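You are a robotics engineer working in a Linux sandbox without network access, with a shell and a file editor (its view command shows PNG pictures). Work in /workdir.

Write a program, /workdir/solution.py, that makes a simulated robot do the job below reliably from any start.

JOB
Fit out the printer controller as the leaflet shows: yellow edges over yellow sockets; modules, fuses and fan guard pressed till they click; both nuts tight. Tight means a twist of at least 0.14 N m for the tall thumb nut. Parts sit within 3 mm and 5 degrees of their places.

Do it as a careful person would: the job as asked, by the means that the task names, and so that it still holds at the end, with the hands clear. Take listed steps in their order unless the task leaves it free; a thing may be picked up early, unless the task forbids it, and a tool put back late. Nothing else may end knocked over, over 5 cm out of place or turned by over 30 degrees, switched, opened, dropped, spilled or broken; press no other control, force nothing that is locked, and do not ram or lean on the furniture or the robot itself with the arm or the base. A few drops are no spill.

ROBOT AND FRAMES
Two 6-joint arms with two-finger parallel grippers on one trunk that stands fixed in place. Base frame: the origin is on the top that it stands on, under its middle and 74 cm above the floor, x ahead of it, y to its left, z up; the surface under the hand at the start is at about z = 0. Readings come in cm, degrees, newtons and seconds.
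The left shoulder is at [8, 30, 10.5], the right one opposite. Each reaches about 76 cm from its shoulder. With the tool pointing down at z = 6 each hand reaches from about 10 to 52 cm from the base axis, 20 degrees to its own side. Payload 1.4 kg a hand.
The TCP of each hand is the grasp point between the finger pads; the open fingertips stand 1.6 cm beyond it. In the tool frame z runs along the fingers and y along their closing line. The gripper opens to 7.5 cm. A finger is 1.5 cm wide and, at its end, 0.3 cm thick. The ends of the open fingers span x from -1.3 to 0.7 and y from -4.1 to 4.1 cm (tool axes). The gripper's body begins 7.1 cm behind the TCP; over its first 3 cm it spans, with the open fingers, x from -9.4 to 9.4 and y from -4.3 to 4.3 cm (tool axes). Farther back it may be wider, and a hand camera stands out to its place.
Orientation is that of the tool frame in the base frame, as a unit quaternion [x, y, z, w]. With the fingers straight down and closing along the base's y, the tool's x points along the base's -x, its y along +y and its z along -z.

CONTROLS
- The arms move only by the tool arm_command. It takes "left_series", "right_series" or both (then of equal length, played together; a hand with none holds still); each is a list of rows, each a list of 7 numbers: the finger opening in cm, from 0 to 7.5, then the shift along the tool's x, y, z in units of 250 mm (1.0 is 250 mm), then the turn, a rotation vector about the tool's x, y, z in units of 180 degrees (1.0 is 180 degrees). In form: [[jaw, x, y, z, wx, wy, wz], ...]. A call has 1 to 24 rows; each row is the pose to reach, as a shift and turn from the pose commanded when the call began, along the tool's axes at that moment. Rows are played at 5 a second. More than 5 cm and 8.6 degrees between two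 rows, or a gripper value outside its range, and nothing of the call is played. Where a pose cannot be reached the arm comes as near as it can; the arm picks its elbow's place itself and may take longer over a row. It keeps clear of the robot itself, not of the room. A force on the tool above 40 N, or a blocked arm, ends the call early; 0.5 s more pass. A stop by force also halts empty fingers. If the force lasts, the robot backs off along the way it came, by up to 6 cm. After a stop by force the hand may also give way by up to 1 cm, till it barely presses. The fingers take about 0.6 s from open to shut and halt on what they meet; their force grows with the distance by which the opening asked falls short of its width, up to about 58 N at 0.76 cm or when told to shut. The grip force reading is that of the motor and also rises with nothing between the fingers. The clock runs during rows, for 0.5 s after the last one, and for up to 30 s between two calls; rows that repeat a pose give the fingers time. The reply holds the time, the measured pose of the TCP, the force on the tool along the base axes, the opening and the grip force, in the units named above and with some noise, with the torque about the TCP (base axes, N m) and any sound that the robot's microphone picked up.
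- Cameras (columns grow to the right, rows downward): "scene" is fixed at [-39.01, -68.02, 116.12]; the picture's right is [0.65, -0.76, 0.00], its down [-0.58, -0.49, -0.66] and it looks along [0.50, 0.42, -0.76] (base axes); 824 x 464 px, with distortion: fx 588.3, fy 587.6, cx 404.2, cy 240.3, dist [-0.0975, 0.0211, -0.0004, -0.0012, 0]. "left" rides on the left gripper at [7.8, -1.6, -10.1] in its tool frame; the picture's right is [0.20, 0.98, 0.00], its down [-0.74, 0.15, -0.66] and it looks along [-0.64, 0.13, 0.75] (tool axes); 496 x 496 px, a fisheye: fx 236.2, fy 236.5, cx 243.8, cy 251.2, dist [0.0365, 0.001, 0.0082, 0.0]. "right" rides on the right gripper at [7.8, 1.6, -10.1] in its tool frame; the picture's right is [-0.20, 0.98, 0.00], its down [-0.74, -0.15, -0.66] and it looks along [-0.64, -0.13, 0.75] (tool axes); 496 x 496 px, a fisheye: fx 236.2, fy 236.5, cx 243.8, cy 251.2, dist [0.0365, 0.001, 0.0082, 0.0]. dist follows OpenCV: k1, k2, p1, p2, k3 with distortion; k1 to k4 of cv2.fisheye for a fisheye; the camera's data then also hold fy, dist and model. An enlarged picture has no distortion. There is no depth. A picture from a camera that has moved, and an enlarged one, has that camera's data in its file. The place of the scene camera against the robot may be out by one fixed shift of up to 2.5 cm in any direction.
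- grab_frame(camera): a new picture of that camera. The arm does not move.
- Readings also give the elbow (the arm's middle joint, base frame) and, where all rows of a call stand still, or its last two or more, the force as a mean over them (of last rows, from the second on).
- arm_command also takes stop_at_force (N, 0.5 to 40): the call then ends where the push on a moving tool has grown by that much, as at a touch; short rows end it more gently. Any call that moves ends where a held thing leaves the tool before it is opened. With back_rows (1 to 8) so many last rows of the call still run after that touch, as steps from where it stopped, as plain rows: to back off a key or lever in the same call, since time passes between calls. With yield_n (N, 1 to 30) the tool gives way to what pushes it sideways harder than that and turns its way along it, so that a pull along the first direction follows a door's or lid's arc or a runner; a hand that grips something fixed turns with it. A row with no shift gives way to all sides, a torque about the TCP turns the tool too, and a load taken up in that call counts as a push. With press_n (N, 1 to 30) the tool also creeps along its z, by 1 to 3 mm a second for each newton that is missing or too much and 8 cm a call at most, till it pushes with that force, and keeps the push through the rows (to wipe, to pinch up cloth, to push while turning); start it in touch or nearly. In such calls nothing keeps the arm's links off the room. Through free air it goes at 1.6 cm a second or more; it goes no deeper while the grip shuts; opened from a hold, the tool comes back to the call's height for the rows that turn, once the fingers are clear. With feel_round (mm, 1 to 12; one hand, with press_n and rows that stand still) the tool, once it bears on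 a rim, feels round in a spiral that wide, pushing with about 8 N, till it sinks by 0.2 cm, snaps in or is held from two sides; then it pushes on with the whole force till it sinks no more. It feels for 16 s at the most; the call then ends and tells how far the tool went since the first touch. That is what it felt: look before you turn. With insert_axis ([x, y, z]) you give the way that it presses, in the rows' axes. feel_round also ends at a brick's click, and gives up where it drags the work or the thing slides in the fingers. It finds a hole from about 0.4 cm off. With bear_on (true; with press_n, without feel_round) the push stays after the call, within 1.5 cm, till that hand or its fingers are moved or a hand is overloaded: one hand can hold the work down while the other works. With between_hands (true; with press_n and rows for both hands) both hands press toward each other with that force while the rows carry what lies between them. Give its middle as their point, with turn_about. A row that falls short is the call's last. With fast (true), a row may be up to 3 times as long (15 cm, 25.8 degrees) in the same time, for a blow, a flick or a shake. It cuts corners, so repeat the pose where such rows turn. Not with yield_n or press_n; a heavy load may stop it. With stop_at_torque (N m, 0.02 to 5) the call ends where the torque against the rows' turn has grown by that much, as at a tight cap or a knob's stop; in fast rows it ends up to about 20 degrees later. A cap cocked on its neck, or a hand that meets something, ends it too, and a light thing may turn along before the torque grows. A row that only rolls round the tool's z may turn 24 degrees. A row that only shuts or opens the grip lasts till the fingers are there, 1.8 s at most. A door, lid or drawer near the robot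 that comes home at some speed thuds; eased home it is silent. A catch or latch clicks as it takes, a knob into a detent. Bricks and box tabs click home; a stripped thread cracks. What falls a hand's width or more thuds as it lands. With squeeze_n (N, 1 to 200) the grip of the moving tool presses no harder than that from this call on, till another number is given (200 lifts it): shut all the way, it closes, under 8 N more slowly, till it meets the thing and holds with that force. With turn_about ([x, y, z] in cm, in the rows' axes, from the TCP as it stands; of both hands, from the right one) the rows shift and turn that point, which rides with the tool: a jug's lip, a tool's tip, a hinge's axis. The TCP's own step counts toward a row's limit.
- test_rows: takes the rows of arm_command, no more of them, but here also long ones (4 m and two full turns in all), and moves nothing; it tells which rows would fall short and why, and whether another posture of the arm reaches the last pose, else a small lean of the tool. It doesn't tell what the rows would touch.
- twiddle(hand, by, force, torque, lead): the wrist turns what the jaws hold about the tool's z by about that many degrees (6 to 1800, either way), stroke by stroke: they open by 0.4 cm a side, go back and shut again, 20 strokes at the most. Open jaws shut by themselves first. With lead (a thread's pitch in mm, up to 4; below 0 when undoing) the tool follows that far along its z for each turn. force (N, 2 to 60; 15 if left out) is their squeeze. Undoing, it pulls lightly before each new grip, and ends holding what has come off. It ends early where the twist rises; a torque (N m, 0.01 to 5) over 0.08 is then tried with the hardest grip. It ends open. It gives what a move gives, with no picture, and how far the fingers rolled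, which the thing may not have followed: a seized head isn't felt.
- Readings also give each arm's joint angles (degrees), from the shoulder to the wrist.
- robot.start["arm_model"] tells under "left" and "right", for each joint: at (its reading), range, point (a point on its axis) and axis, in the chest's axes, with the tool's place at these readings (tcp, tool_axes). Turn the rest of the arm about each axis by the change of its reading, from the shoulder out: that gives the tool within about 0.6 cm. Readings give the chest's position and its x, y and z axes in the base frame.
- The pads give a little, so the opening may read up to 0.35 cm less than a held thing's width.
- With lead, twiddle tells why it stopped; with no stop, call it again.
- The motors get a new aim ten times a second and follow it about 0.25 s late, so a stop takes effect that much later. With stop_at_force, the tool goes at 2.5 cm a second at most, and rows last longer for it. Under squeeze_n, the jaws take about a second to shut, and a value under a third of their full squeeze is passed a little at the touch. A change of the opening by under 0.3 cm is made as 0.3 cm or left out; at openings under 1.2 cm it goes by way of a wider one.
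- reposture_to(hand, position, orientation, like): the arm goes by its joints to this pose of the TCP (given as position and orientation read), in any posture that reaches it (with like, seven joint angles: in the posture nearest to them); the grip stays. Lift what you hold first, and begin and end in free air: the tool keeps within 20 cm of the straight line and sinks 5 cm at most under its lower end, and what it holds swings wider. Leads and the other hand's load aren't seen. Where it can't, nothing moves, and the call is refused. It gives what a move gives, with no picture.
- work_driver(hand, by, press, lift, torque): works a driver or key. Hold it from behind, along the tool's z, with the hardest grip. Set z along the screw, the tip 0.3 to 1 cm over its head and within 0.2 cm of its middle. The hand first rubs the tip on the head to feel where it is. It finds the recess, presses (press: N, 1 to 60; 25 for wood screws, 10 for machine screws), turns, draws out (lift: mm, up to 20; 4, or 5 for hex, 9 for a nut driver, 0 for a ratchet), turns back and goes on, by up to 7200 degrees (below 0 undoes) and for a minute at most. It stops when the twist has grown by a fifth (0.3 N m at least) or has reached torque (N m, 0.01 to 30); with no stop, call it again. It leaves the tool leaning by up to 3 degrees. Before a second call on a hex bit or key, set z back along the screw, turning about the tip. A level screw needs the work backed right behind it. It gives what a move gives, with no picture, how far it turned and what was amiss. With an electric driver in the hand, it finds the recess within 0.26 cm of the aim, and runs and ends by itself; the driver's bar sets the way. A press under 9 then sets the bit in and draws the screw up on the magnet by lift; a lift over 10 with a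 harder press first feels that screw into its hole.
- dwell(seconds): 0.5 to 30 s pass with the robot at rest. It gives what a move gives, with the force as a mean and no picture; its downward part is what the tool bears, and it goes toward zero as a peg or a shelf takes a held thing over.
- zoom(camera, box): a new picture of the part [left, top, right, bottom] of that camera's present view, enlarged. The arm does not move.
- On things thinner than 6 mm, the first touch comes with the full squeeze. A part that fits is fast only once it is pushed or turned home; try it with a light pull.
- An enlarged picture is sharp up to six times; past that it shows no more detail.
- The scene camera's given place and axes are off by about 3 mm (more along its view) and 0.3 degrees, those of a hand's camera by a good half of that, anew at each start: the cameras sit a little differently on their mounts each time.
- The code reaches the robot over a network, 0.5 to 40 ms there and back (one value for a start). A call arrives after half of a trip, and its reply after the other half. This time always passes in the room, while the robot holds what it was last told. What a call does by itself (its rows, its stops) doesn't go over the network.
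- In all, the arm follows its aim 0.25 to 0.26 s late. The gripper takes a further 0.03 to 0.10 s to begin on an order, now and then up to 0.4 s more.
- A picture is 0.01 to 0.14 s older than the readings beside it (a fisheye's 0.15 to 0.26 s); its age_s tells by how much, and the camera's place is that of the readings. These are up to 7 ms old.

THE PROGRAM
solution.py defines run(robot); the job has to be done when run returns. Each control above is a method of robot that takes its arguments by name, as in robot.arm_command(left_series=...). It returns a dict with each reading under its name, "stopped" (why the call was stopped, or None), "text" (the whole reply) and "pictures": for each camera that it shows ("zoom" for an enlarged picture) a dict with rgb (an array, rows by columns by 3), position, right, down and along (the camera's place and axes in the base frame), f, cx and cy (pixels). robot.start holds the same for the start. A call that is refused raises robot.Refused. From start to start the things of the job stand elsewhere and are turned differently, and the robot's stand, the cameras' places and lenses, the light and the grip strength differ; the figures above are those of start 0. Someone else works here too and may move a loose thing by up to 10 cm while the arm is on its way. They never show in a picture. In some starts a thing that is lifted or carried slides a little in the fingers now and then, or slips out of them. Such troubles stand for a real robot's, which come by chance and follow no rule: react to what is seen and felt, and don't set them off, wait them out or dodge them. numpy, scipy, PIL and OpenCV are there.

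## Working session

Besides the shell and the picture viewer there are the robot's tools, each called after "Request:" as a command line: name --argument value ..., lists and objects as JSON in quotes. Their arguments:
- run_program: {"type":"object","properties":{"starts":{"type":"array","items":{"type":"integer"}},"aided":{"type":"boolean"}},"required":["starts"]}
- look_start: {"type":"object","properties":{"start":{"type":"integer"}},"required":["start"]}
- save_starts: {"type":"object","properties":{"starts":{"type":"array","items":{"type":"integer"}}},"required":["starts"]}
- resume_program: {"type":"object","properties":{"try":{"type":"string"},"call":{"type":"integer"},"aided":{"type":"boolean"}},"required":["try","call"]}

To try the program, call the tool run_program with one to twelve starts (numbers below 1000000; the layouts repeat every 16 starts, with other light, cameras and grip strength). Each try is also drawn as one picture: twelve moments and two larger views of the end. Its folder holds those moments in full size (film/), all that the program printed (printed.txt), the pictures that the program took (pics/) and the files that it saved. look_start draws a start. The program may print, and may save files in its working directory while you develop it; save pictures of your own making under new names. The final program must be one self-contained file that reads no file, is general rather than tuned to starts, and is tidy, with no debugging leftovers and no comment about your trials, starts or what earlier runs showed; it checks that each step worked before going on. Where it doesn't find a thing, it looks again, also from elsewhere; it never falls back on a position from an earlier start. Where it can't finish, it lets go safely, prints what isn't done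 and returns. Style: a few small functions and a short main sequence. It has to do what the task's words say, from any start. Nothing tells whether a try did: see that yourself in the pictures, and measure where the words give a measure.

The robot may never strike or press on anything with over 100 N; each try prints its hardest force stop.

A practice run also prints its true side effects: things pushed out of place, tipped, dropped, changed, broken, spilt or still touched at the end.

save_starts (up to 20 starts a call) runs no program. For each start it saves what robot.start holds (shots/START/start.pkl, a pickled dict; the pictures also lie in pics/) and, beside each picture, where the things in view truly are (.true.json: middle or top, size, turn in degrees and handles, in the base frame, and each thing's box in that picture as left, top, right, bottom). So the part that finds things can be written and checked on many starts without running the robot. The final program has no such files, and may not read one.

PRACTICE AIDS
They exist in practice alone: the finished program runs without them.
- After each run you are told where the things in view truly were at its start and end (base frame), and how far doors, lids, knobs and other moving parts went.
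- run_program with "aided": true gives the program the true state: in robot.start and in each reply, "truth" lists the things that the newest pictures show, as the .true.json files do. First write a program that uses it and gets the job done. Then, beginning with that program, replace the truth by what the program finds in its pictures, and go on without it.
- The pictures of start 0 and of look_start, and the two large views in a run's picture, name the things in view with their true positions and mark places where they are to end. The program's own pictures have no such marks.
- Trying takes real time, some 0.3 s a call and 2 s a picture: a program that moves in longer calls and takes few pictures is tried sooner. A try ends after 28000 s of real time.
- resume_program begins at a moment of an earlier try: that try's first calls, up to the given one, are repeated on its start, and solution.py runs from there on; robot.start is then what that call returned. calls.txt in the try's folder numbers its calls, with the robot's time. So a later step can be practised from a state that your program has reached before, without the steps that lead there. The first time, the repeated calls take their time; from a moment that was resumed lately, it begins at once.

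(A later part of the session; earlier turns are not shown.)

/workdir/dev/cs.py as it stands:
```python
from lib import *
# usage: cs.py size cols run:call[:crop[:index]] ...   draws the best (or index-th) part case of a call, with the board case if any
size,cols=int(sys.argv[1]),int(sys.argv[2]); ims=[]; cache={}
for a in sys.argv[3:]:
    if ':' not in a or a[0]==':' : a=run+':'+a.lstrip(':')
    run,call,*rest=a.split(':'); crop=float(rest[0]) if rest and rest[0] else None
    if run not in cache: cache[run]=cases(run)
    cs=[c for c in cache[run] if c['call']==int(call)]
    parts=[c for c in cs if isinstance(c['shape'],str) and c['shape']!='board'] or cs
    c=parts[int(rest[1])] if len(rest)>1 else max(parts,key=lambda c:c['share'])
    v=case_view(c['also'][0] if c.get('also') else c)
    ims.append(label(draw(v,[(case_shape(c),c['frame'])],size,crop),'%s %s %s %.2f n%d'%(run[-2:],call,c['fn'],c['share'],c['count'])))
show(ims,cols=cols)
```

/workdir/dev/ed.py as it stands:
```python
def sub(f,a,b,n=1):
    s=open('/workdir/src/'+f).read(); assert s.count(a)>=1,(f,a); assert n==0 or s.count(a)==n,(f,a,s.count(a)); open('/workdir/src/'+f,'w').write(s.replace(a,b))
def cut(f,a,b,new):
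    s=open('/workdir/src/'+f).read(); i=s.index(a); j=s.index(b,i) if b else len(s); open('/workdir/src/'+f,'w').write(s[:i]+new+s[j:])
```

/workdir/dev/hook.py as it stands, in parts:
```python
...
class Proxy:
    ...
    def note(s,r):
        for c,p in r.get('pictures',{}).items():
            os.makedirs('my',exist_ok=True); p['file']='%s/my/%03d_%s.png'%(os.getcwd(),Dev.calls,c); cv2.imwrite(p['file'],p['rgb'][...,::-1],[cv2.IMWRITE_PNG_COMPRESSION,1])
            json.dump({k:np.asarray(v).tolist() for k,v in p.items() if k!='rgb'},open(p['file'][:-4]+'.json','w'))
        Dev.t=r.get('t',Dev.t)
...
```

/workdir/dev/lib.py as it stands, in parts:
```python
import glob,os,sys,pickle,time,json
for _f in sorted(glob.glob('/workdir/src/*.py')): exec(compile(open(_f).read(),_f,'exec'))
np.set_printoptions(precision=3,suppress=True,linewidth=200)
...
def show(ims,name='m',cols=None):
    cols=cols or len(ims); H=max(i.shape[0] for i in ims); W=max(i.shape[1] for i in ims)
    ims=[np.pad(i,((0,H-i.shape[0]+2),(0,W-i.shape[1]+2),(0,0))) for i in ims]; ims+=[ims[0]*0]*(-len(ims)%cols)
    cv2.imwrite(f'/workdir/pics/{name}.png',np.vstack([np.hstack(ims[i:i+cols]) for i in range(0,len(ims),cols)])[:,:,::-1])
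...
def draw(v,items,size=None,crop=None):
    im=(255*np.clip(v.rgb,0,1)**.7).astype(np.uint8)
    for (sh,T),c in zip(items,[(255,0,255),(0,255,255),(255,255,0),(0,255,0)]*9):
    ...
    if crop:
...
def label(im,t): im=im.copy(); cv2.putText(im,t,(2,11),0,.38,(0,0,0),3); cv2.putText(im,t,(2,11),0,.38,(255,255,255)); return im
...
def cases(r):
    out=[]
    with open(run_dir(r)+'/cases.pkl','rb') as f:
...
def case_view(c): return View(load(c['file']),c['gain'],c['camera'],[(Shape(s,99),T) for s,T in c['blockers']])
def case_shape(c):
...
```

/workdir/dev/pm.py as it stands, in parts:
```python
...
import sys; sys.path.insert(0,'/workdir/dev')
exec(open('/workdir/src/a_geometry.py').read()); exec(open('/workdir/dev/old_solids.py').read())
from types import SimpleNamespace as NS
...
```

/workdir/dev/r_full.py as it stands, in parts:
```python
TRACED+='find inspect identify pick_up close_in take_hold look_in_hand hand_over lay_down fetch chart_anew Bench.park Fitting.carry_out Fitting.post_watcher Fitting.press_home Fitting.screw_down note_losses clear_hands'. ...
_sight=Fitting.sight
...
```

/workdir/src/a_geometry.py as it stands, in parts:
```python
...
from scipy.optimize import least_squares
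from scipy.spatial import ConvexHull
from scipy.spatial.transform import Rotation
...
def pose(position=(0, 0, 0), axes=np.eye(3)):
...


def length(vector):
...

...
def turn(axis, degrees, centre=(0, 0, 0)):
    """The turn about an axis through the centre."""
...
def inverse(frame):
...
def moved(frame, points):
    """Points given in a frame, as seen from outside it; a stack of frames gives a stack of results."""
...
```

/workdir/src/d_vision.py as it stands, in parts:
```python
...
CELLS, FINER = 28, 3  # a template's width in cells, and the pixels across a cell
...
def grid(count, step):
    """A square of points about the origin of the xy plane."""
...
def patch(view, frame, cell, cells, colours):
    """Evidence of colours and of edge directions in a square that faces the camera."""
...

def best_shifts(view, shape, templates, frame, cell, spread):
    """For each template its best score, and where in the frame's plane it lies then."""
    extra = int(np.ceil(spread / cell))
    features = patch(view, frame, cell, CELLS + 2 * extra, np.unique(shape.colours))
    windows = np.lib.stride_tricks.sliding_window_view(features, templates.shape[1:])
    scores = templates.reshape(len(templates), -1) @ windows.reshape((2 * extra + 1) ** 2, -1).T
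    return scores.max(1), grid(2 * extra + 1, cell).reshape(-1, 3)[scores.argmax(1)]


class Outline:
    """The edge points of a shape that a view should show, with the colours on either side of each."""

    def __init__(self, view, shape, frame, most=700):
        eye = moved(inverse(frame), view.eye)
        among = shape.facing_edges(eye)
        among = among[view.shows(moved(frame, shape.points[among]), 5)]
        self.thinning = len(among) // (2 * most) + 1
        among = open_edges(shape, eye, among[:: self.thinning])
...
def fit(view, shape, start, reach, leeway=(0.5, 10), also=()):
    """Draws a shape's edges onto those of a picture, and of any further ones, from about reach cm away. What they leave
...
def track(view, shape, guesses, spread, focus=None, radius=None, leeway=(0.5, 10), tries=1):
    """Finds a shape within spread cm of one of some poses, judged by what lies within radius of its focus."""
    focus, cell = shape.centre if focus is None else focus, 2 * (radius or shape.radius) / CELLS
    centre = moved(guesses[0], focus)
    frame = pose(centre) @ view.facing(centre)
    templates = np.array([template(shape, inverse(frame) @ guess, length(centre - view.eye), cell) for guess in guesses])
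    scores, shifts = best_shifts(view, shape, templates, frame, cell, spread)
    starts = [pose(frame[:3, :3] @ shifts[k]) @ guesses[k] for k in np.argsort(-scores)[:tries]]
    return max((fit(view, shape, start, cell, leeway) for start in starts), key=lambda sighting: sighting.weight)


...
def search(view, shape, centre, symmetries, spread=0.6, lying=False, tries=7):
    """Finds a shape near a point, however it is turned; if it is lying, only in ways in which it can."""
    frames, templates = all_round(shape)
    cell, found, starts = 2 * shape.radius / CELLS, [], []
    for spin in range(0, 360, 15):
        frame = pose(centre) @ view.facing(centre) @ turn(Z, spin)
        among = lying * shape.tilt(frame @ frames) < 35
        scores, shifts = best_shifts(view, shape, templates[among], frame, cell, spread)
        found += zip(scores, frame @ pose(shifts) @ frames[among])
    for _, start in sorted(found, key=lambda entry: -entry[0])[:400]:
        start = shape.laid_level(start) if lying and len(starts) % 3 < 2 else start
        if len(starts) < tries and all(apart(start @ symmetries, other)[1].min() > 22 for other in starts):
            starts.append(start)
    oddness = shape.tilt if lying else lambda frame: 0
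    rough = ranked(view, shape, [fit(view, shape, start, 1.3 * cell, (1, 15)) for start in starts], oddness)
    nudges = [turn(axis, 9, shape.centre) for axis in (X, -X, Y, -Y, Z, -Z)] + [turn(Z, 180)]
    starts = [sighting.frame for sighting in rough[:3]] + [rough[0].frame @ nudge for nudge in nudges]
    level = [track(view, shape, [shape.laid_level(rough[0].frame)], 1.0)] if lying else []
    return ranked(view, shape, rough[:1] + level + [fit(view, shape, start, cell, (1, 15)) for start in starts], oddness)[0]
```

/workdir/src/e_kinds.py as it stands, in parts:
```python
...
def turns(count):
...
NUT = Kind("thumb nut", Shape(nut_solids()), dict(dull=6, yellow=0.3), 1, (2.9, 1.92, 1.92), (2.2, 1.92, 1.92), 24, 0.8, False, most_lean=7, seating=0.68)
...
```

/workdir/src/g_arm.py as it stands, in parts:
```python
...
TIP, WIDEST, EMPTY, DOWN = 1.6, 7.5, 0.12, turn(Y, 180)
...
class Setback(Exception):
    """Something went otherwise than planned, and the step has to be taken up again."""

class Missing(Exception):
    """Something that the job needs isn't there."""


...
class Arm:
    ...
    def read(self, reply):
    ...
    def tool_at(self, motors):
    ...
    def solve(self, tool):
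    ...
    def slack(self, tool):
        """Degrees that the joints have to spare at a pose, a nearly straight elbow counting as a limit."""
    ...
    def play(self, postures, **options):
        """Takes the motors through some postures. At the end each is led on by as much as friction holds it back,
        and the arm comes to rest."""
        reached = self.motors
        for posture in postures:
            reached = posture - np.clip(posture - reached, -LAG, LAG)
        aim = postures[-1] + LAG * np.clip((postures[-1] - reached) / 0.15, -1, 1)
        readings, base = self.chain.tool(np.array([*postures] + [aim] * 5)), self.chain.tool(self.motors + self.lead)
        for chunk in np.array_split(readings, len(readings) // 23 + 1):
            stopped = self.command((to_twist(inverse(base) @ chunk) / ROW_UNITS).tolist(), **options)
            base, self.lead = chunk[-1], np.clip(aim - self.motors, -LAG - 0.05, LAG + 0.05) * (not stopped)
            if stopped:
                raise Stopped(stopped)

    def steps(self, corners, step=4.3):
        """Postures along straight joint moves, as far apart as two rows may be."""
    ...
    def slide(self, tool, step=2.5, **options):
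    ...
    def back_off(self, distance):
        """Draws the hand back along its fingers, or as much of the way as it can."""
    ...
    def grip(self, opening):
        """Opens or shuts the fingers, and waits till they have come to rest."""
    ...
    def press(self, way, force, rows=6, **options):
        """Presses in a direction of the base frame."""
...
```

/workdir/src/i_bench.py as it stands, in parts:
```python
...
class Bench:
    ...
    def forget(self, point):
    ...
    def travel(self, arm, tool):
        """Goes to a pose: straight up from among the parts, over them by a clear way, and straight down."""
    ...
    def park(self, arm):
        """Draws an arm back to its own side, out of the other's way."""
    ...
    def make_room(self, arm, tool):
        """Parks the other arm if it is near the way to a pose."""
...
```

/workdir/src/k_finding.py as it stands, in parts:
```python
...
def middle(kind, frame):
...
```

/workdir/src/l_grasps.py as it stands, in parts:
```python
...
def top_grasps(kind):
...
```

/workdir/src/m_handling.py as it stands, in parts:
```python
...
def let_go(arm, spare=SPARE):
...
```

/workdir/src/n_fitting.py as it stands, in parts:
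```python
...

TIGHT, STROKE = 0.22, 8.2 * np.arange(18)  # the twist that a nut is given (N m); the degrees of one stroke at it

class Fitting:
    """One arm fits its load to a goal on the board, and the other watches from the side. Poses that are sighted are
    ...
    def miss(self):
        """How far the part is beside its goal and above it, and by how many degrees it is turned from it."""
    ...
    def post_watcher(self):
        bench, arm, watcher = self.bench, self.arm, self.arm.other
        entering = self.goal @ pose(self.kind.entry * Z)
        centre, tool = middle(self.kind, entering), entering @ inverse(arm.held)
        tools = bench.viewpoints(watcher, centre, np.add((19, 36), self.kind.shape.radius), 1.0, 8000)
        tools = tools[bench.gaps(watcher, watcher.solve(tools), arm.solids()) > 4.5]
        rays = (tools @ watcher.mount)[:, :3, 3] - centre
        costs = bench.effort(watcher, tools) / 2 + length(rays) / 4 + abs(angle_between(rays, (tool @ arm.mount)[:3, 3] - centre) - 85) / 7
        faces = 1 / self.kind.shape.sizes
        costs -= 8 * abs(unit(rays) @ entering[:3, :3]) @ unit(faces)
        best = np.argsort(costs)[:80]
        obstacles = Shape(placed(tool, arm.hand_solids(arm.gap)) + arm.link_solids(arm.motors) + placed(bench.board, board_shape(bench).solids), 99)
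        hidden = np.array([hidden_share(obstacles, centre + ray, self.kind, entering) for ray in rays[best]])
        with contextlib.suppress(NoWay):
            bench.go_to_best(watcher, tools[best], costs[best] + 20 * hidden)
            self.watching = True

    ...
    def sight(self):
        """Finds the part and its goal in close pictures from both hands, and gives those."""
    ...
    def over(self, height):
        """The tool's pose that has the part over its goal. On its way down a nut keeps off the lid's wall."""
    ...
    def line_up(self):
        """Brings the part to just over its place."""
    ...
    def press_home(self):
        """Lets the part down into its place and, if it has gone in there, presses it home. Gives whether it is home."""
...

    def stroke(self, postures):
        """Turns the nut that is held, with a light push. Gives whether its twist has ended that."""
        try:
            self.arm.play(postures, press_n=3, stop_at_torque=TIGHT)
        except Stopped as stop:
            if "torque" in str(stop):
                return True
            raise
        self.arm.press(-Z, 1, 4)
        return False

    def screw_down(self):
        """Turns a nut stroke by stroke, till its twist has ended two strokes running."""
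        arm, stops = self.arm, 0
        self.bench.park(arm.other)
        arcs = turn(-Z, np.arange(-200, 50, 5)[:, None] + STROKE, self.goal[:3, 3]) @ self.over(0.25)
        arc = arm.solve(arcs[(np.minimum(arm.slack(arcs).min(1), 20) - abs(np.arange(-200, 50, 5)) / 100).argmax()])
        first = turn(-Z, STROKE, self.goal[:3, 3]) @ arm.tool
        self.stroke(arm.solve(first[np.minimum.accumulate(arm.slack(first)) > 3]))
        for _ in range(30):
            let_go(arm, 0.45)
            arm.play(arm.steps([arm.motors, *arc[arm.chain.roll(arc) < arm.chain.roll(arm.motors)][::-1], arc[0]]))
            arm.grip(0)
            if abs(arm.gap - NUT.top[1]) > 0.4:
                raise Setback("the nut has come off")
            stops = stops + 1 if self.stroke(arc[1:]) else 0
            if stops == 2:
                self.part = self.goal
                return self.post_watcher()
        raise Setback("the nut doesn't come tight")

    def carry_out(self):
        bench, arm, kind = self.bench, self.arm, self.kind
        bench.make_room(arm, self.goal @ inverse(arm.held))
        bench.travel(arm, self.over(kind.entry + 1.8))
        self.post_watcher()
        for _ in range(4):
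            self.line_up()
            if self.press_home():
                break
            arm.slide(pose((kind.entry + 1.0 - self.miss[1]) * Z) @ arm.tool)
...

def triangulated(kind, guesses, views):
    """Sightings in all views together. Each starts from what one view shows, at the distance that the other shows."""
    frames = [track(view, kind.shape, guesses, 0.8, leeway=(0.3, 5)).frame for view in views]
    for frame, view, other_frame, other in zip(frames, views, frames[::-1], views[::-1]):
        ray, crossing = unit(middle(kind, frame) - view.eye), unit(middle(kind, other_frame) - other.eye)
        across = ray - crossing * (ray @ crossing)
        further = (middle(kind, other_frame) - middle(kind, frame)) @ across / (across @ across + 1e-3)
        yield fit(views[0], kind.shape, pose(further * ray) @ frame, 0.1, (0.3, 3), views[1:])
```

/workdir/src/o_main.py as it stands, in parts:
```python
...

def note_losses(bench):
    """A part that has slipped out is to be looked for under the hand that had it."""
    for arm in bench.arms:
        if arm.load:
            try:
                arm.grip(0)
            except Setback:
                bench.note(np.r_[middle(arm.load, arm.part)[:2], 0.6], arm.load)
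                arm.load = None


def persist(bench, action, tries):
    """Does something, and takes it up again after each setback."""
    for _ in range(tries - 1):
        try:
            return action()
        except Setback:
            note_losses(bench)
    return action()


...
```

```bash
cd /workdir; dev/lg 022_start0 750 835 2 190 | cut -c1-190 | head -60
```

```text
750 r 7 j3.32 g3.30 f0 p [17.3 .56 2.66] F [-1 1 2]
751 r 6 j3.32 g3.30 f0 p [17.07 .55 2.63] F [2 1 0]
752 r 2 j.00 g1.82 f58 p [17.09 .64 2.68] F [0 -2 -1]
753 r 2 j.00 g1.82 f58 p [17.09 .64 2.68] F [-1 -2 -1]
754 r 7 j.00 g1.82 f59 p [17.09 .64 5.64] F [1 2 0]
755 hand_over right (0, 9.20, 2.30)
755 lay_down right
756 r 13 j.00 g1.80 f58 p [14.71 4.21 12.92] F [1 2 1]
757 r 13 j.00 g1.80 f58 p [14.02 9.15 4.92] F [0 0 1]
758 r 12 press_n 2 j.00 g1.80 f58 p [13.97 9.22 4.39] F [0 -1 3]
759 r 2 j3.50 g3.50 f0 p [13.98 9.22 4.21] F [-1 -2 -1]
760 r 7 j3.50 g3.50 f0 p [14.69 7.29 6.51] F [1 2 0]
760 inspect left nut [15.29 7.75 .6]
761 r 12 j3.50 g3.50 f0 p [34.56 -22.16 20.29] F [1 1 -1]
762 r 12 j3.50 g3.50 f0 p [26.43 -40.72 23.8] F [1 0 0]
763 l 19 j2.87 g2.87 f0 p [16.7 8.58 12.2] F [0 1 -1]
765 = identify (nut, [15.61 8.82 .83 z(.04 -1.00 .07)])
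766 l 19 j2.87 g2.87 f0 p [27.65 39.78 22.38] F [0 0 0]
767 r 12 j3.32 g3.20 f0 p [29.46 -5.68 17.52] F [-1 -1 0]
768 r 12 j3.32 g3.20 f0 p [13.65 9.11 5.84] F [0 -2 1]
768 take_hold right nut [15.61 8.82 .83 z(.04 -1.00 .07)] 1.92
770 r 6 j3.32 g3.20 f0 p [13.8 9.66 4.67] F [0 3 0]
772 r 7 j3.32 g3.20 f0 p [13.62 10.21 2.91] F [0 -4 4]
773 r 2 j.00 g1.77 f58 p [13.48 10.21 2.9] F [1 0 6]
774 r 2 j.00 g1.77 f58 p [13.48 10.21 2.9] F [0 -1 5]
775 r 7 j.00 g1.77 f58 p [13.56 10.33 5.72] F [0 0 -2]
776 hand_over right (0, 9.20, 2.30)
777 r 15 j.00 g1.77 f58 p [31.6 -4.78 14.75] F [2 1 1]
778 r 15 j.00 g1.77 f58 p [39.74 -21.92 15.46] F [0 1 2]
780 l 22 j3.32 g3.37 f0 p [37.87 -14.83 13.7] F [-2 2 2]
780 take_hold left nut [42.14 -23.70 12.66 z(-.36 .93 .08)] 1.92
782 l 7 j3.32 g3.37 f0 p [39.2 -16.98 14.49] F [-1 3 1]
784 l 7 j3.32 g3.37 f0 p [39.78 -18.92 14.21] F [-2 1 0]
785 l 6 j3.32 g3.37 f0 p [39.82 -18.79 14.17] F [1 -1 0]
786 l 2 j.00 g1.77 f58 p [39.94 -18.72 14.11] F [-3 3 0]
787 l 2 j.00 g1.77 f58 p [39.94 -18.72 14.12] F [-2 2 0]
788 r 2 j2.87 g2.87 f0 p [39.79 -21.99 15.45] F [-1 0 -1]
789 r 7 j2.87 g2.87 f0 p [36.02 -22.55 18.82] F [-1 0 -2]
791 r 16 j2.87 g2.87 f0 p [26.52 -40.81 23.75] F [-1 0 -2]
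792 l 19 j.00 g1.77 f58 p [28.92 9.14 9.77] F [0 0 0]
792 post_watcher
793 r 16 j2.87 g2.87 f0 p [17.81 -4.65 17.26] F [0 0 0]
795 miss [-.3 .2 2.85] [.8 1. 3.9] v2 held [-.26 -.00 4.38 z(.01 -.00 -1.00)]
796 l 7 j.00 g1.77 f58 p [28.93 9.69 7.89] F [-1 1 -1]
797 l 6 j.00 g1.77 f58 p [29.01 9.33 7.94] F [3 -1 1]
798 l 6 j.00 g1.77 f58 p [28.83 9.45 7.93] F [0 0 0]
800 miss [-.42 .52 .98] [.4 .5 -2.1] v2 held [-.26 .01 4.38 z(.01 -.00 -1.00)]
801 l 6 j.00 g1.77 f58 p [28.93 8.82 7.98] F [0 0 0]
802 l 6 j.00 g1.77 f58 p [28.89 8.89 8.07] F [-2 1 -1]
804 miss [-.06 .02 1.14] [.2 0. -4.4] v2 held [-.26 .01 4.34 z(.02 -.01 -1.00)]
804 press_home
805 l 6 press_n 4 j.00 g1.77 f58 p [28.87 8.85 7.46] F [3 -1 12]
807 miss [-.07 -.04 .59] [.1 .4 -4.8] v2 held [-.25 .04 4.36 z(.01 -.01 -1.00)]
808 l 8 press_n 1 j.00 g1.77 f58 p [28.87 8.84 7.48] F [1 -1 8]
810 miss [-.1 -.05 .59] [-.1 .7 -6.2] v2 held [-.24 .05 4.35 z(.01 -.02 -1.00)]
810 = press_home True
810 screw_down
811 r 16 j2.87 g2.87 f0 p [26.62 -40.72 23.42] F [-1 1 -1]
812 l 12 press_n 3, stop_at_torque .22 j.00 g1.77 f58 p [28.39 9.17 7.28] F [1 -2 5] M0.02
813 l 11 press_n 3, stop_at_torque .22 j.00 g1.77 f58 p [28.46 9.54 7.14] F [1 -2 6] M0.00
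```

```bash
cd /workdir; dev/lg 022_start0 814 835 2 230 | head -32; dev/lg 022_start0 721 750 1 100; cat runs/022_start0/calls.txt | head -3
```

```text
814 l 4 press_n 1 j.00 g1.77 f58 p [28.47 9.53 7.16] F [0 -1 -1]
815 l 2 j2.97 g2.98 f0 p [28.54 9.43 7.19] F [-2 2 0]
816 l 13 j2.97 g2.98 f0 p [28.54 9.19 6.95] F [2 -2 0]
817 l 13 j2.97 g2.98 f0 p [28.99 8.86 7.13] F [0 -1 0]
818 l 2 j.00 g1.77 f58 p [28.99 8.84 7.13] F [3 0 0]
819 l 2 j.00 g1.77 f58 p [28.99 8.84 7.13] F [2 -2 0]
819 REFUSED arm_command row 1 steps farther than a row can; nothing moved
819 SETBACK row 1 steps farther than a row can; nothing moved
819 note_losses
819 inspect right nut [10.25 -6. .6]
820 l 15 j.00 g1.75 f58 p [29. 8.9 7.3] F [2 -2 2] stopped in row 3 (left hand) the force on the tool passed its limit at 51 N (the readings are from after the stop)
820 SETBACK stopped in row 3 (left hand) the force on the tool passed its limit at 51 N (the readings are from after the stop)
820 note_losses
820 inspect right nut [41.5 -10.5 .6]
821 l 15 j.00 g1.73 f58 p [29.03 8.99 7.89] F [-4 -2 -10] stopped in row 3 (left hand) the force on the tool passed its limit at 61 N (the readings are from after the stop)
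821 SETBACK stopped in row 3 (left hand) the force on the tool passed its limit at 61 N (the readings are from after the stop)
821 note_losses
821 inspect right nut [19. -74. .6]
822 r 16 j2.87 g2.87 f0 p [17.58 -76.54 11.6] F [-1 4 -2]
824 = identify (None, None)
824 inspect left nut [12.25 73.25 .6]
825 l 13 j.00 g1.75 f58 p [29.11 8.99 7.8] F [3 -3 -1] stopped in row 3 (left hand) the force on the tool passed its limit at 50 N (the readings are from after the stop)
825 SETBACK stopped in row 3 (left hand) the force on the tool passed its limit at 50 N (the readings are from after the stop)
825 note_losses
825 inspect left nut [41. 28.5 .6]
826 l 12 j.00 g1.77 f58 p [29.1 8.97 7.83] F [1 -2 -4] stopped in row 3 (left hand) the force on the tool passed its limit at 48 N (the readings are from after the stop)
826 SETBACK stopped in row 3 (left hand) the force on the tool passed its limit at 48 N (the readings are from after the stop)
826 note_losses
826 chart_anew
826 sweep
827 r 16 j2.87 g2.87 f0 p [26.89 -40.29 23.68] F [1 -1 1]
828 l 12 j.00 g1.77 f58 p [29.1 8.97 7.83] F [1 -4 -2] stopped in row 3 (left hand) the force on the tool passed its limit at 48 N (the readings are from after the stop)
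721 STEP 10
721 inspect right nut [31.37 -23.48 .49]
725 = identify (nut, [31.76 -25.48 .90
737 hand_over right (0, 9.20, 2.30)
738 r 16 j.00 g.00 f42 p [39.81 -2.57 14.78] F [-2 -2 -1] heard thud | stopped in row 8 (right hand)
738 SETBACK a part has slipped out
738 note_losses
739 inspect right nut [40.64 -2.83 .6]
742 = identify (None, None)
742 inspect right nut [18.61 -1.63 .66]
745 = identify (nut, [20.35 -2.23 1.04
1 0.2 s zoom
2 0.3 s zoom
3 3.3 s arm_command
```

```bash
cd /workdir/dev; export OMP_NUM_THREADS=1 OPENBLAS_NUM_THREADS=1; python - <<'EOF'
from ed import *
sub('g_arm.py','len(readings) // 23 + 1','(len(readings) + 23) // 24')
sub('g_arm.py','''class Missing(Exception):
    """Something that the job needs isn't there."""''','''class DeadEnd(Exception):
    """The job can't be taken any further."""''')
import glob
for f in glob.glob('/workdir/src/*.py')+['/workdir/dev/res']:
    s=open(f).read(); open(f,'w').write(s.replace('Missing','DeadEnd'))
sub('n_fitting.py','''TIGHT, STROKE = 0.22, 8.2 * np.arange(18)  # the twist that a nut is given (N m); the degrees of one stroke at it''','''TIGHT, STROKE = 0.22, 130  # the twist that a nut is given (N m); the degrees of one stroke at it''')
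cut('n_fitting.py','    def stroke(','def triangulated(','''    def stroke(self, postures):
        """Turns the nut between the fingers, with a light push. Gives whether its twist has ended that."""
        arm = self.arm
        try:
            arm.play(arm.steps([arm.motors, *postures]), press_n=3, stop_at_torque=TIGHT)
        except Stopped as stop:
            if "torque" in str(stop):
                return True
            raise
        arm.press(-Z, 1, 4)
        return False

    def tighten(self):
        """Turns a nut that is on its thread stroke by stroke. Gives whether its twist has ended two strokes running."""
        arm, roll, stops = self.arm, self.arm.chain.roll, 0
        ring = arm.solve(self.goal @ pose(0.25 * Z) @ turns(120) @ top_grasps(NUT).frames[0])
        ring = np.array(sorted(ring[(abs(roll(ring)) < STROKE / 2) & (arm.chain.slack(ring) > 2)], key=roll))
        for _ in range(36):
            arm.grip(NUT.top[1] + 1.3)
            if moved(arm.tool, TIP * Z)[2] > self.goal[2, 3] + NUT.shape.sizes[2]:
                self.bench.travel(arm, arm.tool_at(ring[0]))
            arm.play(arm.steps([arm.motors, *ring[roll(ring) < roll(arm.motors)][::-1], ring[0]]))
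            arm.grip(0)
            if abs(arm.gap - NUT.top[1]) > 0.4:
                return False
            stops = stops + 1 if self.stroke(ring[1:]) else 0
            if stops == 2:
                return True
        return False

    def screw_down(self):
        """Starts the nut that is held on its thread, and turns it till it is tight and down."""
        bench, arm = self.bench, self.arm
        bench.park(arm.other)
        arm.load = None
        with contextlib.suppress(Setback):
            self.stroke(arm.solve(turn(-Z, np.linspace(5, STROKE, 26), self.goal[:3, 3]) @ arm.tool))
        for _ in range(4):
            tight, self.part = False, self.goal
            with contextlib.suppress(Setback):
                bench.park(arm.other)
                tight = self.tighten()
            self.release()
            if tight and self.miss[1] < 0.3:
                return
        raise DeadEnd("a nut doesn't come tight")

    def release(self):
        """Lets go, and makes sure that the part stays."""
        bench, arm, kind = self.bench, self.arm, self.kind
        let_go(arm, 0.25)
        arm.back_off(3)
        bench.note(middle(kind, self.part) - (kind.lying_height - 0.6) * Z, kind)
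        if kind is NUT:
            self.post_watcher()
        self.sight()
        if self.miss[0] > 0.25 or self.miss[1] > (kind.seating if kind is NUT else 0.25) or self.miss[2] > 5:
            raise Setback("it hasn't stayed in its place")
        bench.forget(middle(kind, self.part))

    def carry_out(self):
        bench, arm, kind = self.bench, self.arm, self.kind
        bench.make_room(arm, self.goal @ inverse(arm.held))
        bench.travel(arm, self.over(kind.entry + 1.8))
        self.post_watcher()
        for _ in range(4):
            self.line_up()
            if self.press_home():
                return self.screw_down() if kind is NUT else self.release()
            arm.slide(pose((kind.entry + 1.0 - self.miss[1]) * Z) @ arm.tool)
        raise Setback("it doesn't go in")


''')
sub('n_fitting.py','''        centre, tool = middle(self.kind, entering), entering @ inverse(arm.held)
''','''        centre, tool = middle(self.kind, entering), entering @ inverse(arm.held) if arm.load else arm.tool
''')
cut('o_main.py','def note_losses(','def persist(','''def take_stock(bench):
    """A part that has slipped out is to be looked for under the hand that had it, and no empty hand stays shut."""
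    for arm in bench.arms:
        if arm.load:
            try:
                arm.grip(0)
            except Setback:
                bench.note(np.r_[middle(arm.load, arm.part)[:2], 0.6], arm.load)
                arm.load = None
        if not arm.load and not arm.opening:
            let_go(arm)


''')
sub('o_main.py','note_losses','take_stock',0)
for f in ('r_full.py','sm','lg'):
    s=open(f).read(); open(f,'w').write(s.replace('note_losses','take_stock').replace('Fitting.screw_down','Fitting.screw_down Fitting.tighten'))
EOF
./res 020_start0 10 '[10,11,12,13]' 520
```

```text
2170 lines
call 721
```

Request:
resume_program --try "020_start0" --call 721

```text
start 0: the program ran to its end; ended at 2164 s after 521 calls; force stops 0; side effects: cb nut0 is still touched; picture: runs/023_start0/film.png
truly, at the start (base frame, cm): controller lid middle [48.5, -33.7, 3.1], turned 110.0 degrees; cooling fan middle [10.4, -6.1, 0.5], turned -170.0 degrees; axis driver middle [7.0, 6.8, 0.7], turned 106.0 degrees; axis driver middle [41.2, 8.3, 0.7], turned -105.0 degrees; axis driver middle [33.0, 45.3, 0.7], turned -69.0 degrees; feed driver middle [20.9, 34.7, 1.0], turned -177.0 degrees; heater relay middle [16.8, 3.7, 0.8], turned -5.0 degrees; heater relay middle [12.5, 10.3, 0.8], turned -154.0 degrees; radio module middle [33.5, 26.2, 1.4], turned 63.0 degrees; red fuse middle [31.4, 13.0, 0.4], turned -129.0 degrees; green fuse middle [43.6, 15.7, 0.2], turned -80.0 degrees; fan guard middle [23.1, -40.4, 0.4], turned -151.0 degrees; tall thumb nut middle [18.5, -1.9, 1.0], turned 164.0 degrees; tall thumb nut middle [31.3, -23.3, 1.0], turned 96.0 degrees; fuse holder middle [41.0, 27.0, 0.6], turned -90.0 degrees; parts pad middle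 [27.7, 26.6, 0.3], turned -96.0 degrees
truly, at the end (base frame, cm): controller lid middle [29.0, 0.0, 4.7], turned 90.0 degrees; cooling fan middle [10.4, -6.1, 0.5], turned -169.0 degrees; axis driver middle [31.6, 5.4, 2.7], turned -89.0 degrees; axis driver middle [31.6, 1.8, 2.7], turned -89.0 degrees; fan guard middle [23.1, -40.4, 0.4], turned -151.0 degrees; tall thumb nut middle [29.0, -9.2, 4.5], turned -171.0 degrees; tall thumb nut middle [29.0, 9.2, 4.1], turned 41.0 degrees; leaflet middle [58.0, 6.8, 13.3], turned -96.0 degrees; parts pad middle [27.7, 26.6, 0.3], turned -96.0 degrees; fuse holder middle [41.0, 27.0, 0.6], turned -90.0 degrees
CRASH RuntimeError: call budget
023_start0 t 2164 real 1411 calls 1242
```

```bash
cd /workdir; dev/sm 023; dev/lg 023_start0 721 1242 'screw|tighten|miss|STEP|SETB|heard|stopped' 220 | cut -c1-200 | head -50; dev/lg 023_start0 721 1242 'torque' 220 | sed -E 's/ l ([0-9]+) press.*p \[/ \1 [/; s/ r ([0-9]+) press.*p \[/ r\1 [/; s/stopped in/ST/' | cut -c1-62 | paste - - | head -40
```

```text
023_start0 | S10@721 | S11@908 944:out sight; 971:out sight; 1242:Trace
721 STEP 10
756 miss [-.13 -.01 2.77] [.7 .1 -.2] v2 held [.05 -.03 4.48 z(-.00 .00 -1.00)]
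761 miss [-.47 -.25 1.01] [0. 0. .5] v2 held [.04 -.03 4.48 z(-.00 .00 -1.00)]
765 miss [-.15 .04 1.11] [0. -.1 -.7] v2 held [.05 -.03 4.46 z(-.00 .00 -1.00)]
770 miss [.03 -.1 .91] [.1 -.2 -.4] v2 held [.05 -.03 4.47 z(-.00 .00 -1.00)]
773 miss [.04 -.03 .58] [.5 -.4 -1.1] v2 held [.07 -.03 4.45 z(-.01 .01 -1.00)]
776 miss [.04 -.04 .59] [.3 -.2 -.4] v2 held [.07 -.02 4.45 z(-.00 .00 -1.00)]
776 screw_down
779 tighten
897 l 12 press_n 3, stop_at_torque .22 j.00 g1.77 f58 p [28.47 9.2 6.64] F [0 6 -2] M-.09 stopped in row 3 (left hand) the torque grew by the amount asked
902 l 13 press_n 3, stop_at_torque .22 j.00 g1.77 f58 p [28.86 8.9 7.07] F [3 1 3] M-.20 stopped in row 3 (left hand) the torque grew by the amount asked
902 = tighten True
908 miss [.04 -.08 -.02] [-.1 -.6 .8] v2 held [-.18 -.08 7.47 z(.00 .02 -1.00)]
908 STEP 11
944 SETBACK a part is out of sight
951 miss [.46 -.2 1.44] [-.6 .7 -.1] v2 held [.62 -.37 4.94 z(.03 .01 -1.00)]
956 miss [-.01 -.05 1.39] [-3.1 4. .5] v2 held [.50 -.24 4.71 z(.07 -.07 -1.00)]
961 miss [.04 .07 1.06] [6.7 9.6 -.3] v2 held [.28 -.63 4.93 z(.27 -.02 -.96)]
966 miss [-0. -.22 1.24] [-5.1 -13.9 1.4] v2 held [.24 -.41 4.73 z(.01 -.00 -1.00)]
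971 SETBACK a part is out of sight
978 miss [-.1 -.37 2.43] [-1.6 -1.3 -4.2] v2 held [.15 -.02 4.35 z(.01 .00 -1.00)]
983 miss [-.07 -.54 1.14] [.5 -.2 -.1] v2 held [.12 -.06 4.37 z(.01 .01 -1.00)]
988 miss [.03 .07 1.15] [1.2 -0. -.3] v2 held [.07 -.15 4.38 z(.02 .03 -1.00)]
991 miss [-.03 .16 .53] [.7 -.6 -.9] v2 held [.10 -.12 4.39 z(.01 .03 -1.00)]
994 miss [-.06 .23 .53] [1.7 -.1 -2.2] v2 held [.04 -.18 4.37 z(.03 .04 -1.00)]
994 screw_down
997 l 24 press_n 3, stop_at_torque .22 j.00 g1.77 f58 p [28.49 -8.49 7.41] F [-1 -5 4] M0.01 stopped in row 8 (left hand) the torque grew by the amount asked
997 tighten
1213 = tighten False
1217 miss [.1 -.03 .51] [-.6 -.9 .3] v1 held [.38 -.05 4.07 z(-.01 -.02 -1.00)]
1218 tighten
778 24 [28.38 9.23 7.24] F [0 -1 4] M0.05	784 13 [28.52 9.09 6.94] F [1 -2 8] M0.04
785 12 [28.45 9.34 6.84] F [0 0 2] M0.01	792 13 [28.53 9.11 6.98] F [0 -2 5] M0.01
793 12 [28.41 9.35 6.88] F [-2 0 3] M0.02	800 13 [28.53 8.96 6.82] F [2 -2 6] M0.05
801 12 [28.41 9.32 6.71] F [0 -3 5] M0.03	808 13 [28.54 9.02 6.89] F [1 -2 6] M0.04
809 12 [28.36 9.29 6.81] F [1 -2 4] M0.04	816 13 [28.48 9.04 6.95] F [0 -2 5] M0.09
817 12 [28.42 9.35 6.83] F [0 0 4] M0.04	824 13 [28.49 9.11 6.79] F [0 -2 7] M0.03
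825 12 [28.41 9.34 6.68] F [0 -1 4] M0.04	832 13 [28.42 9.1 6.66] F [0 -1 9] M0.03
833 12 [28.38 9.34 6.57] F [2 -1 6] M0.04	840 13 [28.43 9.05 6.81] F [2 -1 9] M0.06
841 12 [28.4 9.31 6.72] F [0 0 3] M-.01	848 13 [28.42 9.11 6.84] F [0 0 5] M0.03
849 12 [28.48 9.44 6.69] F [-1 1 1] M0.03	856 13 [28.52 8.97 6.77] F [0 -2 8] M0.04
857 12 [28.4 9.24 6.68] F [0 -1 4] M0.05	864 13 [28.48 9. 6.79] F [1 -2 7] M0.04
865 12 [28.45 9.33 6.7] F [-2 -2 4] M0.05	872 13 [28.46 9.12 6.81] F [-2 0 4] M0.06
873 12 [28.4 9.38 6.71] F [1 -1 4] M0.03	880 13 [28.42 9.09 6.68] F [1 -4 10] M0.08
881 12 [28.42 9.41 6.57] F [0 0 4] M0.09	888 13 [28.46 9.01 6.73] F [2 -3 9] M0.05
889 12 [28.4 9.31 6.61] F [0 -1 4] M0.05	896 13 [28.44 9.01 6.73] F [1 -2 4] M0.13
897 12 [28.47 9.2 6.64] F [0 6 -2] M-.09 ST row 3 (left hand) 	902 13 [28.86 8.9 7.07] F [3 1 3] M-.20 ST row 3 (left hand) t
996 24 [28.75 -8.62 7.41] F [0 0 4] M0.07	997 24 [28.49 -8.49 7.41] F [-1 -5 4] M0.01 ST row 8 (left han
1002 6 [28.67 -8.75 7.32] F [2 -4 6] M0.02	1008 6 [28.7 -8.78 7.09] F [2 -4 8] M0.05
1014 6 [28.63 -8.76 6.99] F [1 -2 6] M0.03	1020 6 [28.62 -8.8 7.08] F [0 -4 4] M0.03
1026 6 [28.63 -8.81 7.32] F [-1 0 4] M0.03	1032 6 [28.61 -8.78 7.39] F [-2 2 1] M0.00
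1038 6 [28.48 -8.93 7.27] F [0 -3 7] M0.07	1044 6 [28.58 -8.88 7.23] F [-2 1 -2] M0.07
1050 6 [28.47 -8.99 7.28] F [0 -2 3] M0.07	1056 6 [28.49 -8.9 7.26] F [1 -4 6] M0.02
1062 6 [28.55 -8.87 7.17] F [2 -4 4] M0.02	1068 6 [28.54 -8.93 7.59] F [0 -1 5] M0.00
1074 6 [28.62 -8.86 7.4] F [0 -2 2] M0.03	1080 6 [28.63 -8.78 7.2] F [1 -3 8] M0.02
1086 6 [28.63 -8.78 7.27] F [-2 3 -1] M0.05	1092 6 [28.65 -8.73 6.98] F [1 -4 5] M0.04
1098 6 [28.48 -8.91 6.88] F [1 -4 4] M0.02	1104 6 [28.38 -9.08 7.64] F [0 0 2] M0.05
1110 6 [28.41 -8.96 7.5] F [2 -4 6] M0.00	1116 6 [28.43 -9.01 7.41] F [-1 -3 6] M0.07
1122 6 [28.37 -9.03 7.52] F [0 2 -1] M0.03	1128 6 [28.33 -9.06 7.27] F [2 -3 7] M0.02
1134 6 [28.41 -9.04 7.42] F [0 -2 5] M0.06	1140 6 [28.41 -8.98 7.35] F [-2 4 0] M0.07
1146 6 [28.44 -8.95 7.11] F [-2 1 0] M0.05	1152 6 [28.42 -8.97 7.12] F [2 -4 5] M-.02
1158 6 [28.44 -9.06 7.28] F [-1 -1 3] M0.03	1164 6 [28.41 -9.02 7.25] F [2 -3 8] M0.01
1170 6 [28.37 -9.08 7.52] F [-2 4 -1] M0.04	1176 6 [28.39 -8.99 7.38] F [2 -3 7] M0.06
1182 6 [28.43 -9.06 7.29] F [2 -4 4] M0.02	1188 6 [28.35 -9.05 7.47] F [0 -3 6] M0.04
1194 6 [28.44 -8.98 7.62] F [0 -2 7] M0.05	1200 6 [28.47 -8.96 7.56] F [0 -4 7] M0.05
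1206 6 [28.41 -9.04 7.54] F [-2 4 0] M0.03	1212 6 [28.4 -8.97 7.] F [1 -5 6] M0.04
1224 13 [28.33 -8.67 7.25] F [5 -7 7] M0.03	1225 12 [28.55 -8.74 7.13] F [0 1 2] M0.05
1232 13 [28.35 -8.86 7.41] F [2 -1 0] M0.03	1233 12 [28.45 -8.85 7.3] F [1 1 0] M0.05
1240 13 [28.34 -8.75 7.16] F [0 3 1] M0.02	1241 12 [28.51 -8.82 7.08] F [1 -1 4] M0.06
```

```bash
cd /workdir; dev/lg 023_start0 925 972 3 150 | grep -v "j3.32\|j2.8" | cut -c1-120 | head -42; cd dev; python cs.py 300 4 023_start0:943 :944::0 :944::1 :950 :951::0 :951::1 :951::2 :951::3
```

```text
925 ~ track nut <[18.66 .56 12.38 z(-.79 -.60 .13)] .41>
925 ~ search nut <[20.40 .93 11.68 z(-.81 -.00 -.58)] .42>
925 hand_over right (0, -9.20, 2.30)
926 r 18 j.00 g1.79 f58 p [40.13 -14.14 17.] F [2 0 0]
926 look_in_hand right
927 ~ track nut <[43.20 -14.18 14.96 z(-.94 .35 .02)] .74>
928 take_hold left nut [43.18 -14.12 14.95 z(-.94 .35 .02)] 1.92
929 ~ track nut <[42.84 -14.23 15.26 z(-.92 .38 .03)] .57>
931 ~ track nut <[43.30 -14.02 15.27 z(-.94 .35 .04)] .55>
933 = close_in [43.24 -14.02 15.30 z(-.94 .35 .03)]
934 l 2 j.00 g1.75 f58 p [38.8 -12.28 16.06] F [1 0 0]
935 l 2 j.00 g1.75 f57 p [38.8 -12.28 16.06] F [2 0 -1]
937 look_in_hand left
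938 ~ track nut <[43.13 -14.10 15.42 z(-.94 .34 .01)] .57>
940 l 22 j.00 g1.75 f58 p [34.61 -14.23 15.88] F [-2 2 -2]
941 l 22 j.00 g1.75 f58 p [28.88 -9.02 9.26] F [-1 3 -1]
941 post_watcher
943 ~ track shape <[28.76 -.31 .28 z(.00 .00 1.00)] .73>
944 ~ track shape <[29.00 .01 .08 z(.01 .01 1.00)] .35>
944 ~ fit2 nut <[29.58 -9.75 5.09 z(.00 -.02 1.00)] .21>
944 ~ track nut <[30.88 -9.44 4.81 z(-.41 .03 .91)] .27>
944 ~ track nut <[28.85 -9.73 4.48 z(-.01 -.03 1.00)] .42>
944 ~ fit2 nut <[30.65 -9.47 4.02 z(-.46 .03 .89)] .14>
944 ~ fit2 nut <[29.03 -9.14 4.05 z(-.02 -.03 1.00)] .20>
944 SETBACK a part is out of sight
944 take_stock
945 l 2 j.00 g1.75 f58 p [28.9 -9.05 9.26] F [-1 2 -1]
945 look_in_hand left
946 ~ track nut <[29.56 -9.80 5.05 z(.00 -.02 1.00)] .31>
946 ~ search nut <[28.53 -9.38 7.16 z(.95 -.01 -.33)] .41>
948 l 9 j.00 g1.75 f58 p [28.81 -8.96 8.96] F [0 -2 1]
948 post_watcher
950 ~ track shape <[29.42 -.30 .39 z(.01 .01 1.00)] .82>
951 ~ track shape <[28.30 -.79 .30 z(.01 .02 1.00)] .33>
951 ~ fit2 nut <[29.51 -9.68 4.76 z(.00 -.01 1.00)] .19>
951 ~ track nut <[30.81 -9.49 4.41 z(-.37 .09 .93)] .25>
951 ~ track nut <[29.64 -9.95 4.53 z(.00 -.01 1.00)] .57>
951 ~ fit2 nut <[30.72 -9.50 4.28 z(-.36 .09 .93)] .20>
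951 ~ fit2 nut <[30.00 -9.43 4.17 z(.01 .02 1.00)] .33>
951 miss [.46 -.2 1.44] [-.6 .7 -.1] v2 held [.62 -.37 4.94 z(.03 .01 -1.00)]
952 l 6 j.00 g1.75 f58 p [28.2 -9.01 8.57] F [-1 2 -1]
953 l 6 j.00 g1.75 f58 p [28.3 -9.14 8.72] F [0 -1 2]
```

View /workdir/pics/m.png

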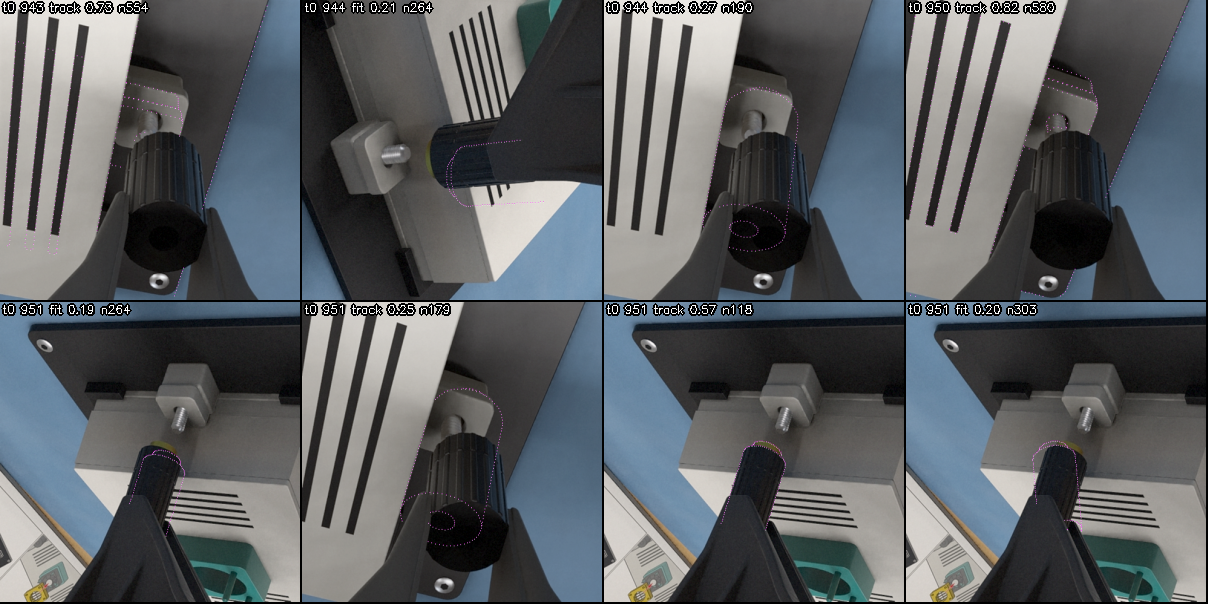

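```bash
cd /workdir/dev; export OMP_NUM_THREADS=1 OPENBLAS_NUM_THREADS=1; grep -n "def board_shape" -B2 -A14 ../src/j_survey.py; cat > b1.py <<'EOF'
from lib import *
C=[c for c in cases('023_start0') if c['fn']=='track' and not isinstance(c['shape'],str)]
ims=[]
for c in C:
    v=case_view(c); sh=case_shape(c); a=list(c['args'])
    s=track(v,sh,*a,tries=5)
    print(c['call'],'%.2f'%c['share'],c['frame'][:3,3],'| %.2f'%s.share,s.frame[:3,3]) if length(s.frame[:3,3]-c['frame'][:3,3])>.06 or c['share']<.5 else None
    if c['call'] in (944,951,961): ims.append(label(draw(v,[(sh,s.frame)],400),'%d %.2f'%(c['call'],s.share)))
show(ims)
EOF
python b1.py
```

```text
4-
5-
6:def board_shape(bench):
7-    """The board with all that has been fitted to it."""
8-    return board_with(tuple(bench.fitted))
9-
10-
11-@functools.cache
12-def board_with(steps):
13-    solids = [solid for kind, place in steps for solid in placed(pose(place), kind.shape.solids)]
14-    return Shape(BOARD.solids + solids, 0.15)
15-
16-
17-def calibrate(bench, arm, sighting, focus):
18-    """Takes a sighting of the board in, and finds the board's pose and the arms' errors that explain all so far."""
19-    seen = inverse(arm.tool) @ sighting.frame @ pose(focus)
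20-    play = to_twist(inverse(arm.tool @ seen) @ arm.tool_at(arm.motors + np.diag(JOINT_PLAY)) @ seen)
944 0.35 [29.    0.01  0.08] | 0.35 [29.    0.01  0.08]
951 0.33 [28.3  -0.79  0.3 ] | 0.33 [28.3  -0.79  0.3 ]
966 0.47 [28.96  0.36 -0.49] | 0.47 [28.96  0.36 -0.49]
983 0.41 [29.02  0.18 -0.29] | 0.41 [29.02  0.18 -0.29]
988 0.45 [29.04  0.16 -0.31] | 0.45 [29.04  0.16 -0.31]
991 0.37 [29.07  0.21 -0.33] | 0.37 [29.07  0.21 -0.33]
994 0.37 [29.07  0.21 -0.32] | 0.37 [29.07  0.21 -0.32]
1217 0.16 [29.39  1.24 -0.43] | 0.16 [29.39  1.24 -0.43]
```

View /workdir/pics/m.png

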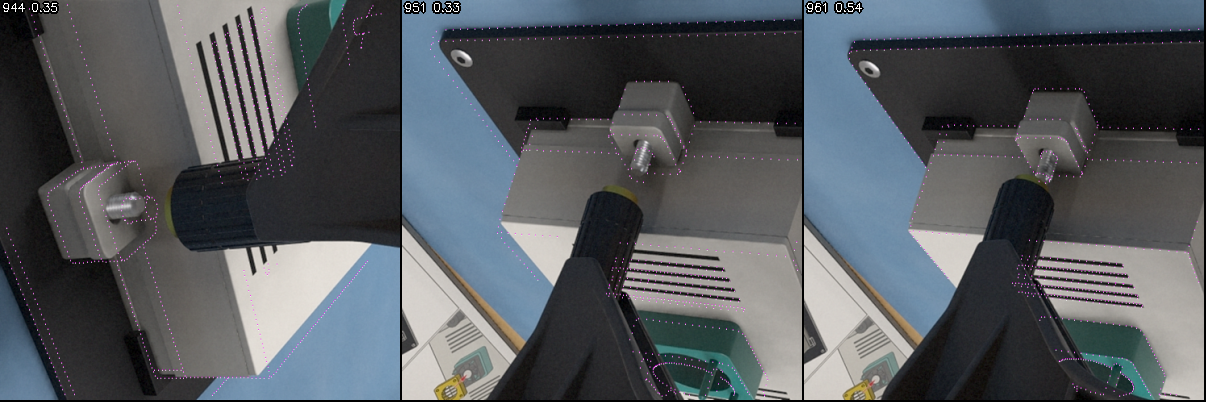

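```bash
cd /workdir/dev; export OMP_NUM_THREADS=1 OPENBLAS_NUM_THREADS=1; head -22 ../src/a_geometry.py | grep import; python - <<'EOF'
from ed import *
cut('d_vision.py','def best_shifts(','class Outline','''def shift_scores(view, shape, templates, frame, cell, spread):
    """The score of each template at each of a square of shifts in the frame's plane, and those shifts."""
    side = 2 * int(np.ceil(spread / cell)) + 1
    features = patch(view, frame, cell, CELLS + side - 1, np.unique(shape.colours))
    windows = np.lib.stride_tricks.sliding_window_view(features, templates.shape[1:])
    return (templates.reshape(len(templates), -1) @ windows.reshape(side ** 2, -1).T).reshape(-1, side, side), grid(side, cell)


''')
cut('d_vision.py','    scores, shifts = best_shifts(view, shape, templates, frame, cell, spread)\n    starts = [pose','    return max((fit','''    scores, shifts = shift_scores(view, shape, templates, frame, cell, spread)
    peaks = scores == maximum_filter(scores, (1, 3, 3))
    starts = [pose(frame[:3, :3] @ shifts[i, j]) @ guesses[k] for k, i, j in np.argwhere(peaks)[np.argsort(-scores[peaks])[:tries]]]
''')
sub('d_vision.py','''        scores, shifts = best_shifts(view, shape, templates[among], frame, cell, spread)
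        found += zip(scores, frame @ pose(shifts) @ frames[among])''','''        scores, shifts = shift_scores(view, shape, templates[among], frame, cell, spread)
        scores = scores.reshape(len(scores), -1)
        found += zip(scores.max(1), frame @ pose(shifts.reshape(-1, 3)[scores.argmax(1)]) @ frames[among])''')
sub('a_geometry.py','from scipy.spatial import','from scipy.ndimage import maximum_filter\nfrom scipy.spatial import')
EOF
grep -n best_shifts ../src/*; cat > b1.py <<'EOF'
from lib import *
import multiprocessing as mp
C=[c for r in sys.argv[1:] for c in cases(r) if c['fn']=='track' and not isinstance(c['shape'],str) and len(c['args'])>4 and c['args'][1]<.9]
def work(c):
    v=case_view(c); sh=case_shape(c); a=list(c['args'][:5]); a[1]=1.0
    s=track(v,sh,*a,tries=4); u=fit(v,sh,a[0][0],.4,a[4]); w=fit(v,sh,s.frame,.6,a[4])
    d=lambda s:length(s.frame[:3,3]-c['frame'][:3,3])
    if max(d(x)*(x.weight>(c['share']-.12)*c['count']) for x in (s,u,w))>.1 or c['share']<.4: print(c['file'].split('/')[3],c['call'],'%.2f'%c['share'],c['frame'][:3,3],*['| %.2f %.2f'%(x.share,d(x)) for x in (s,u,w)])
with mp.Pool(2) as p: p.map(work,C)
print(len(C))
EOF
python b1.py 023_start0 020_start5 021_start0
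```

```text
import contextlib
import functools
import itertools
from dataclasses import dataclass
import cv2
import numpy as np
from scipy.optimize import least_squares
from scipy.spatial import ConvexHull
from scipy.spatial.transform import Rotation
276
```

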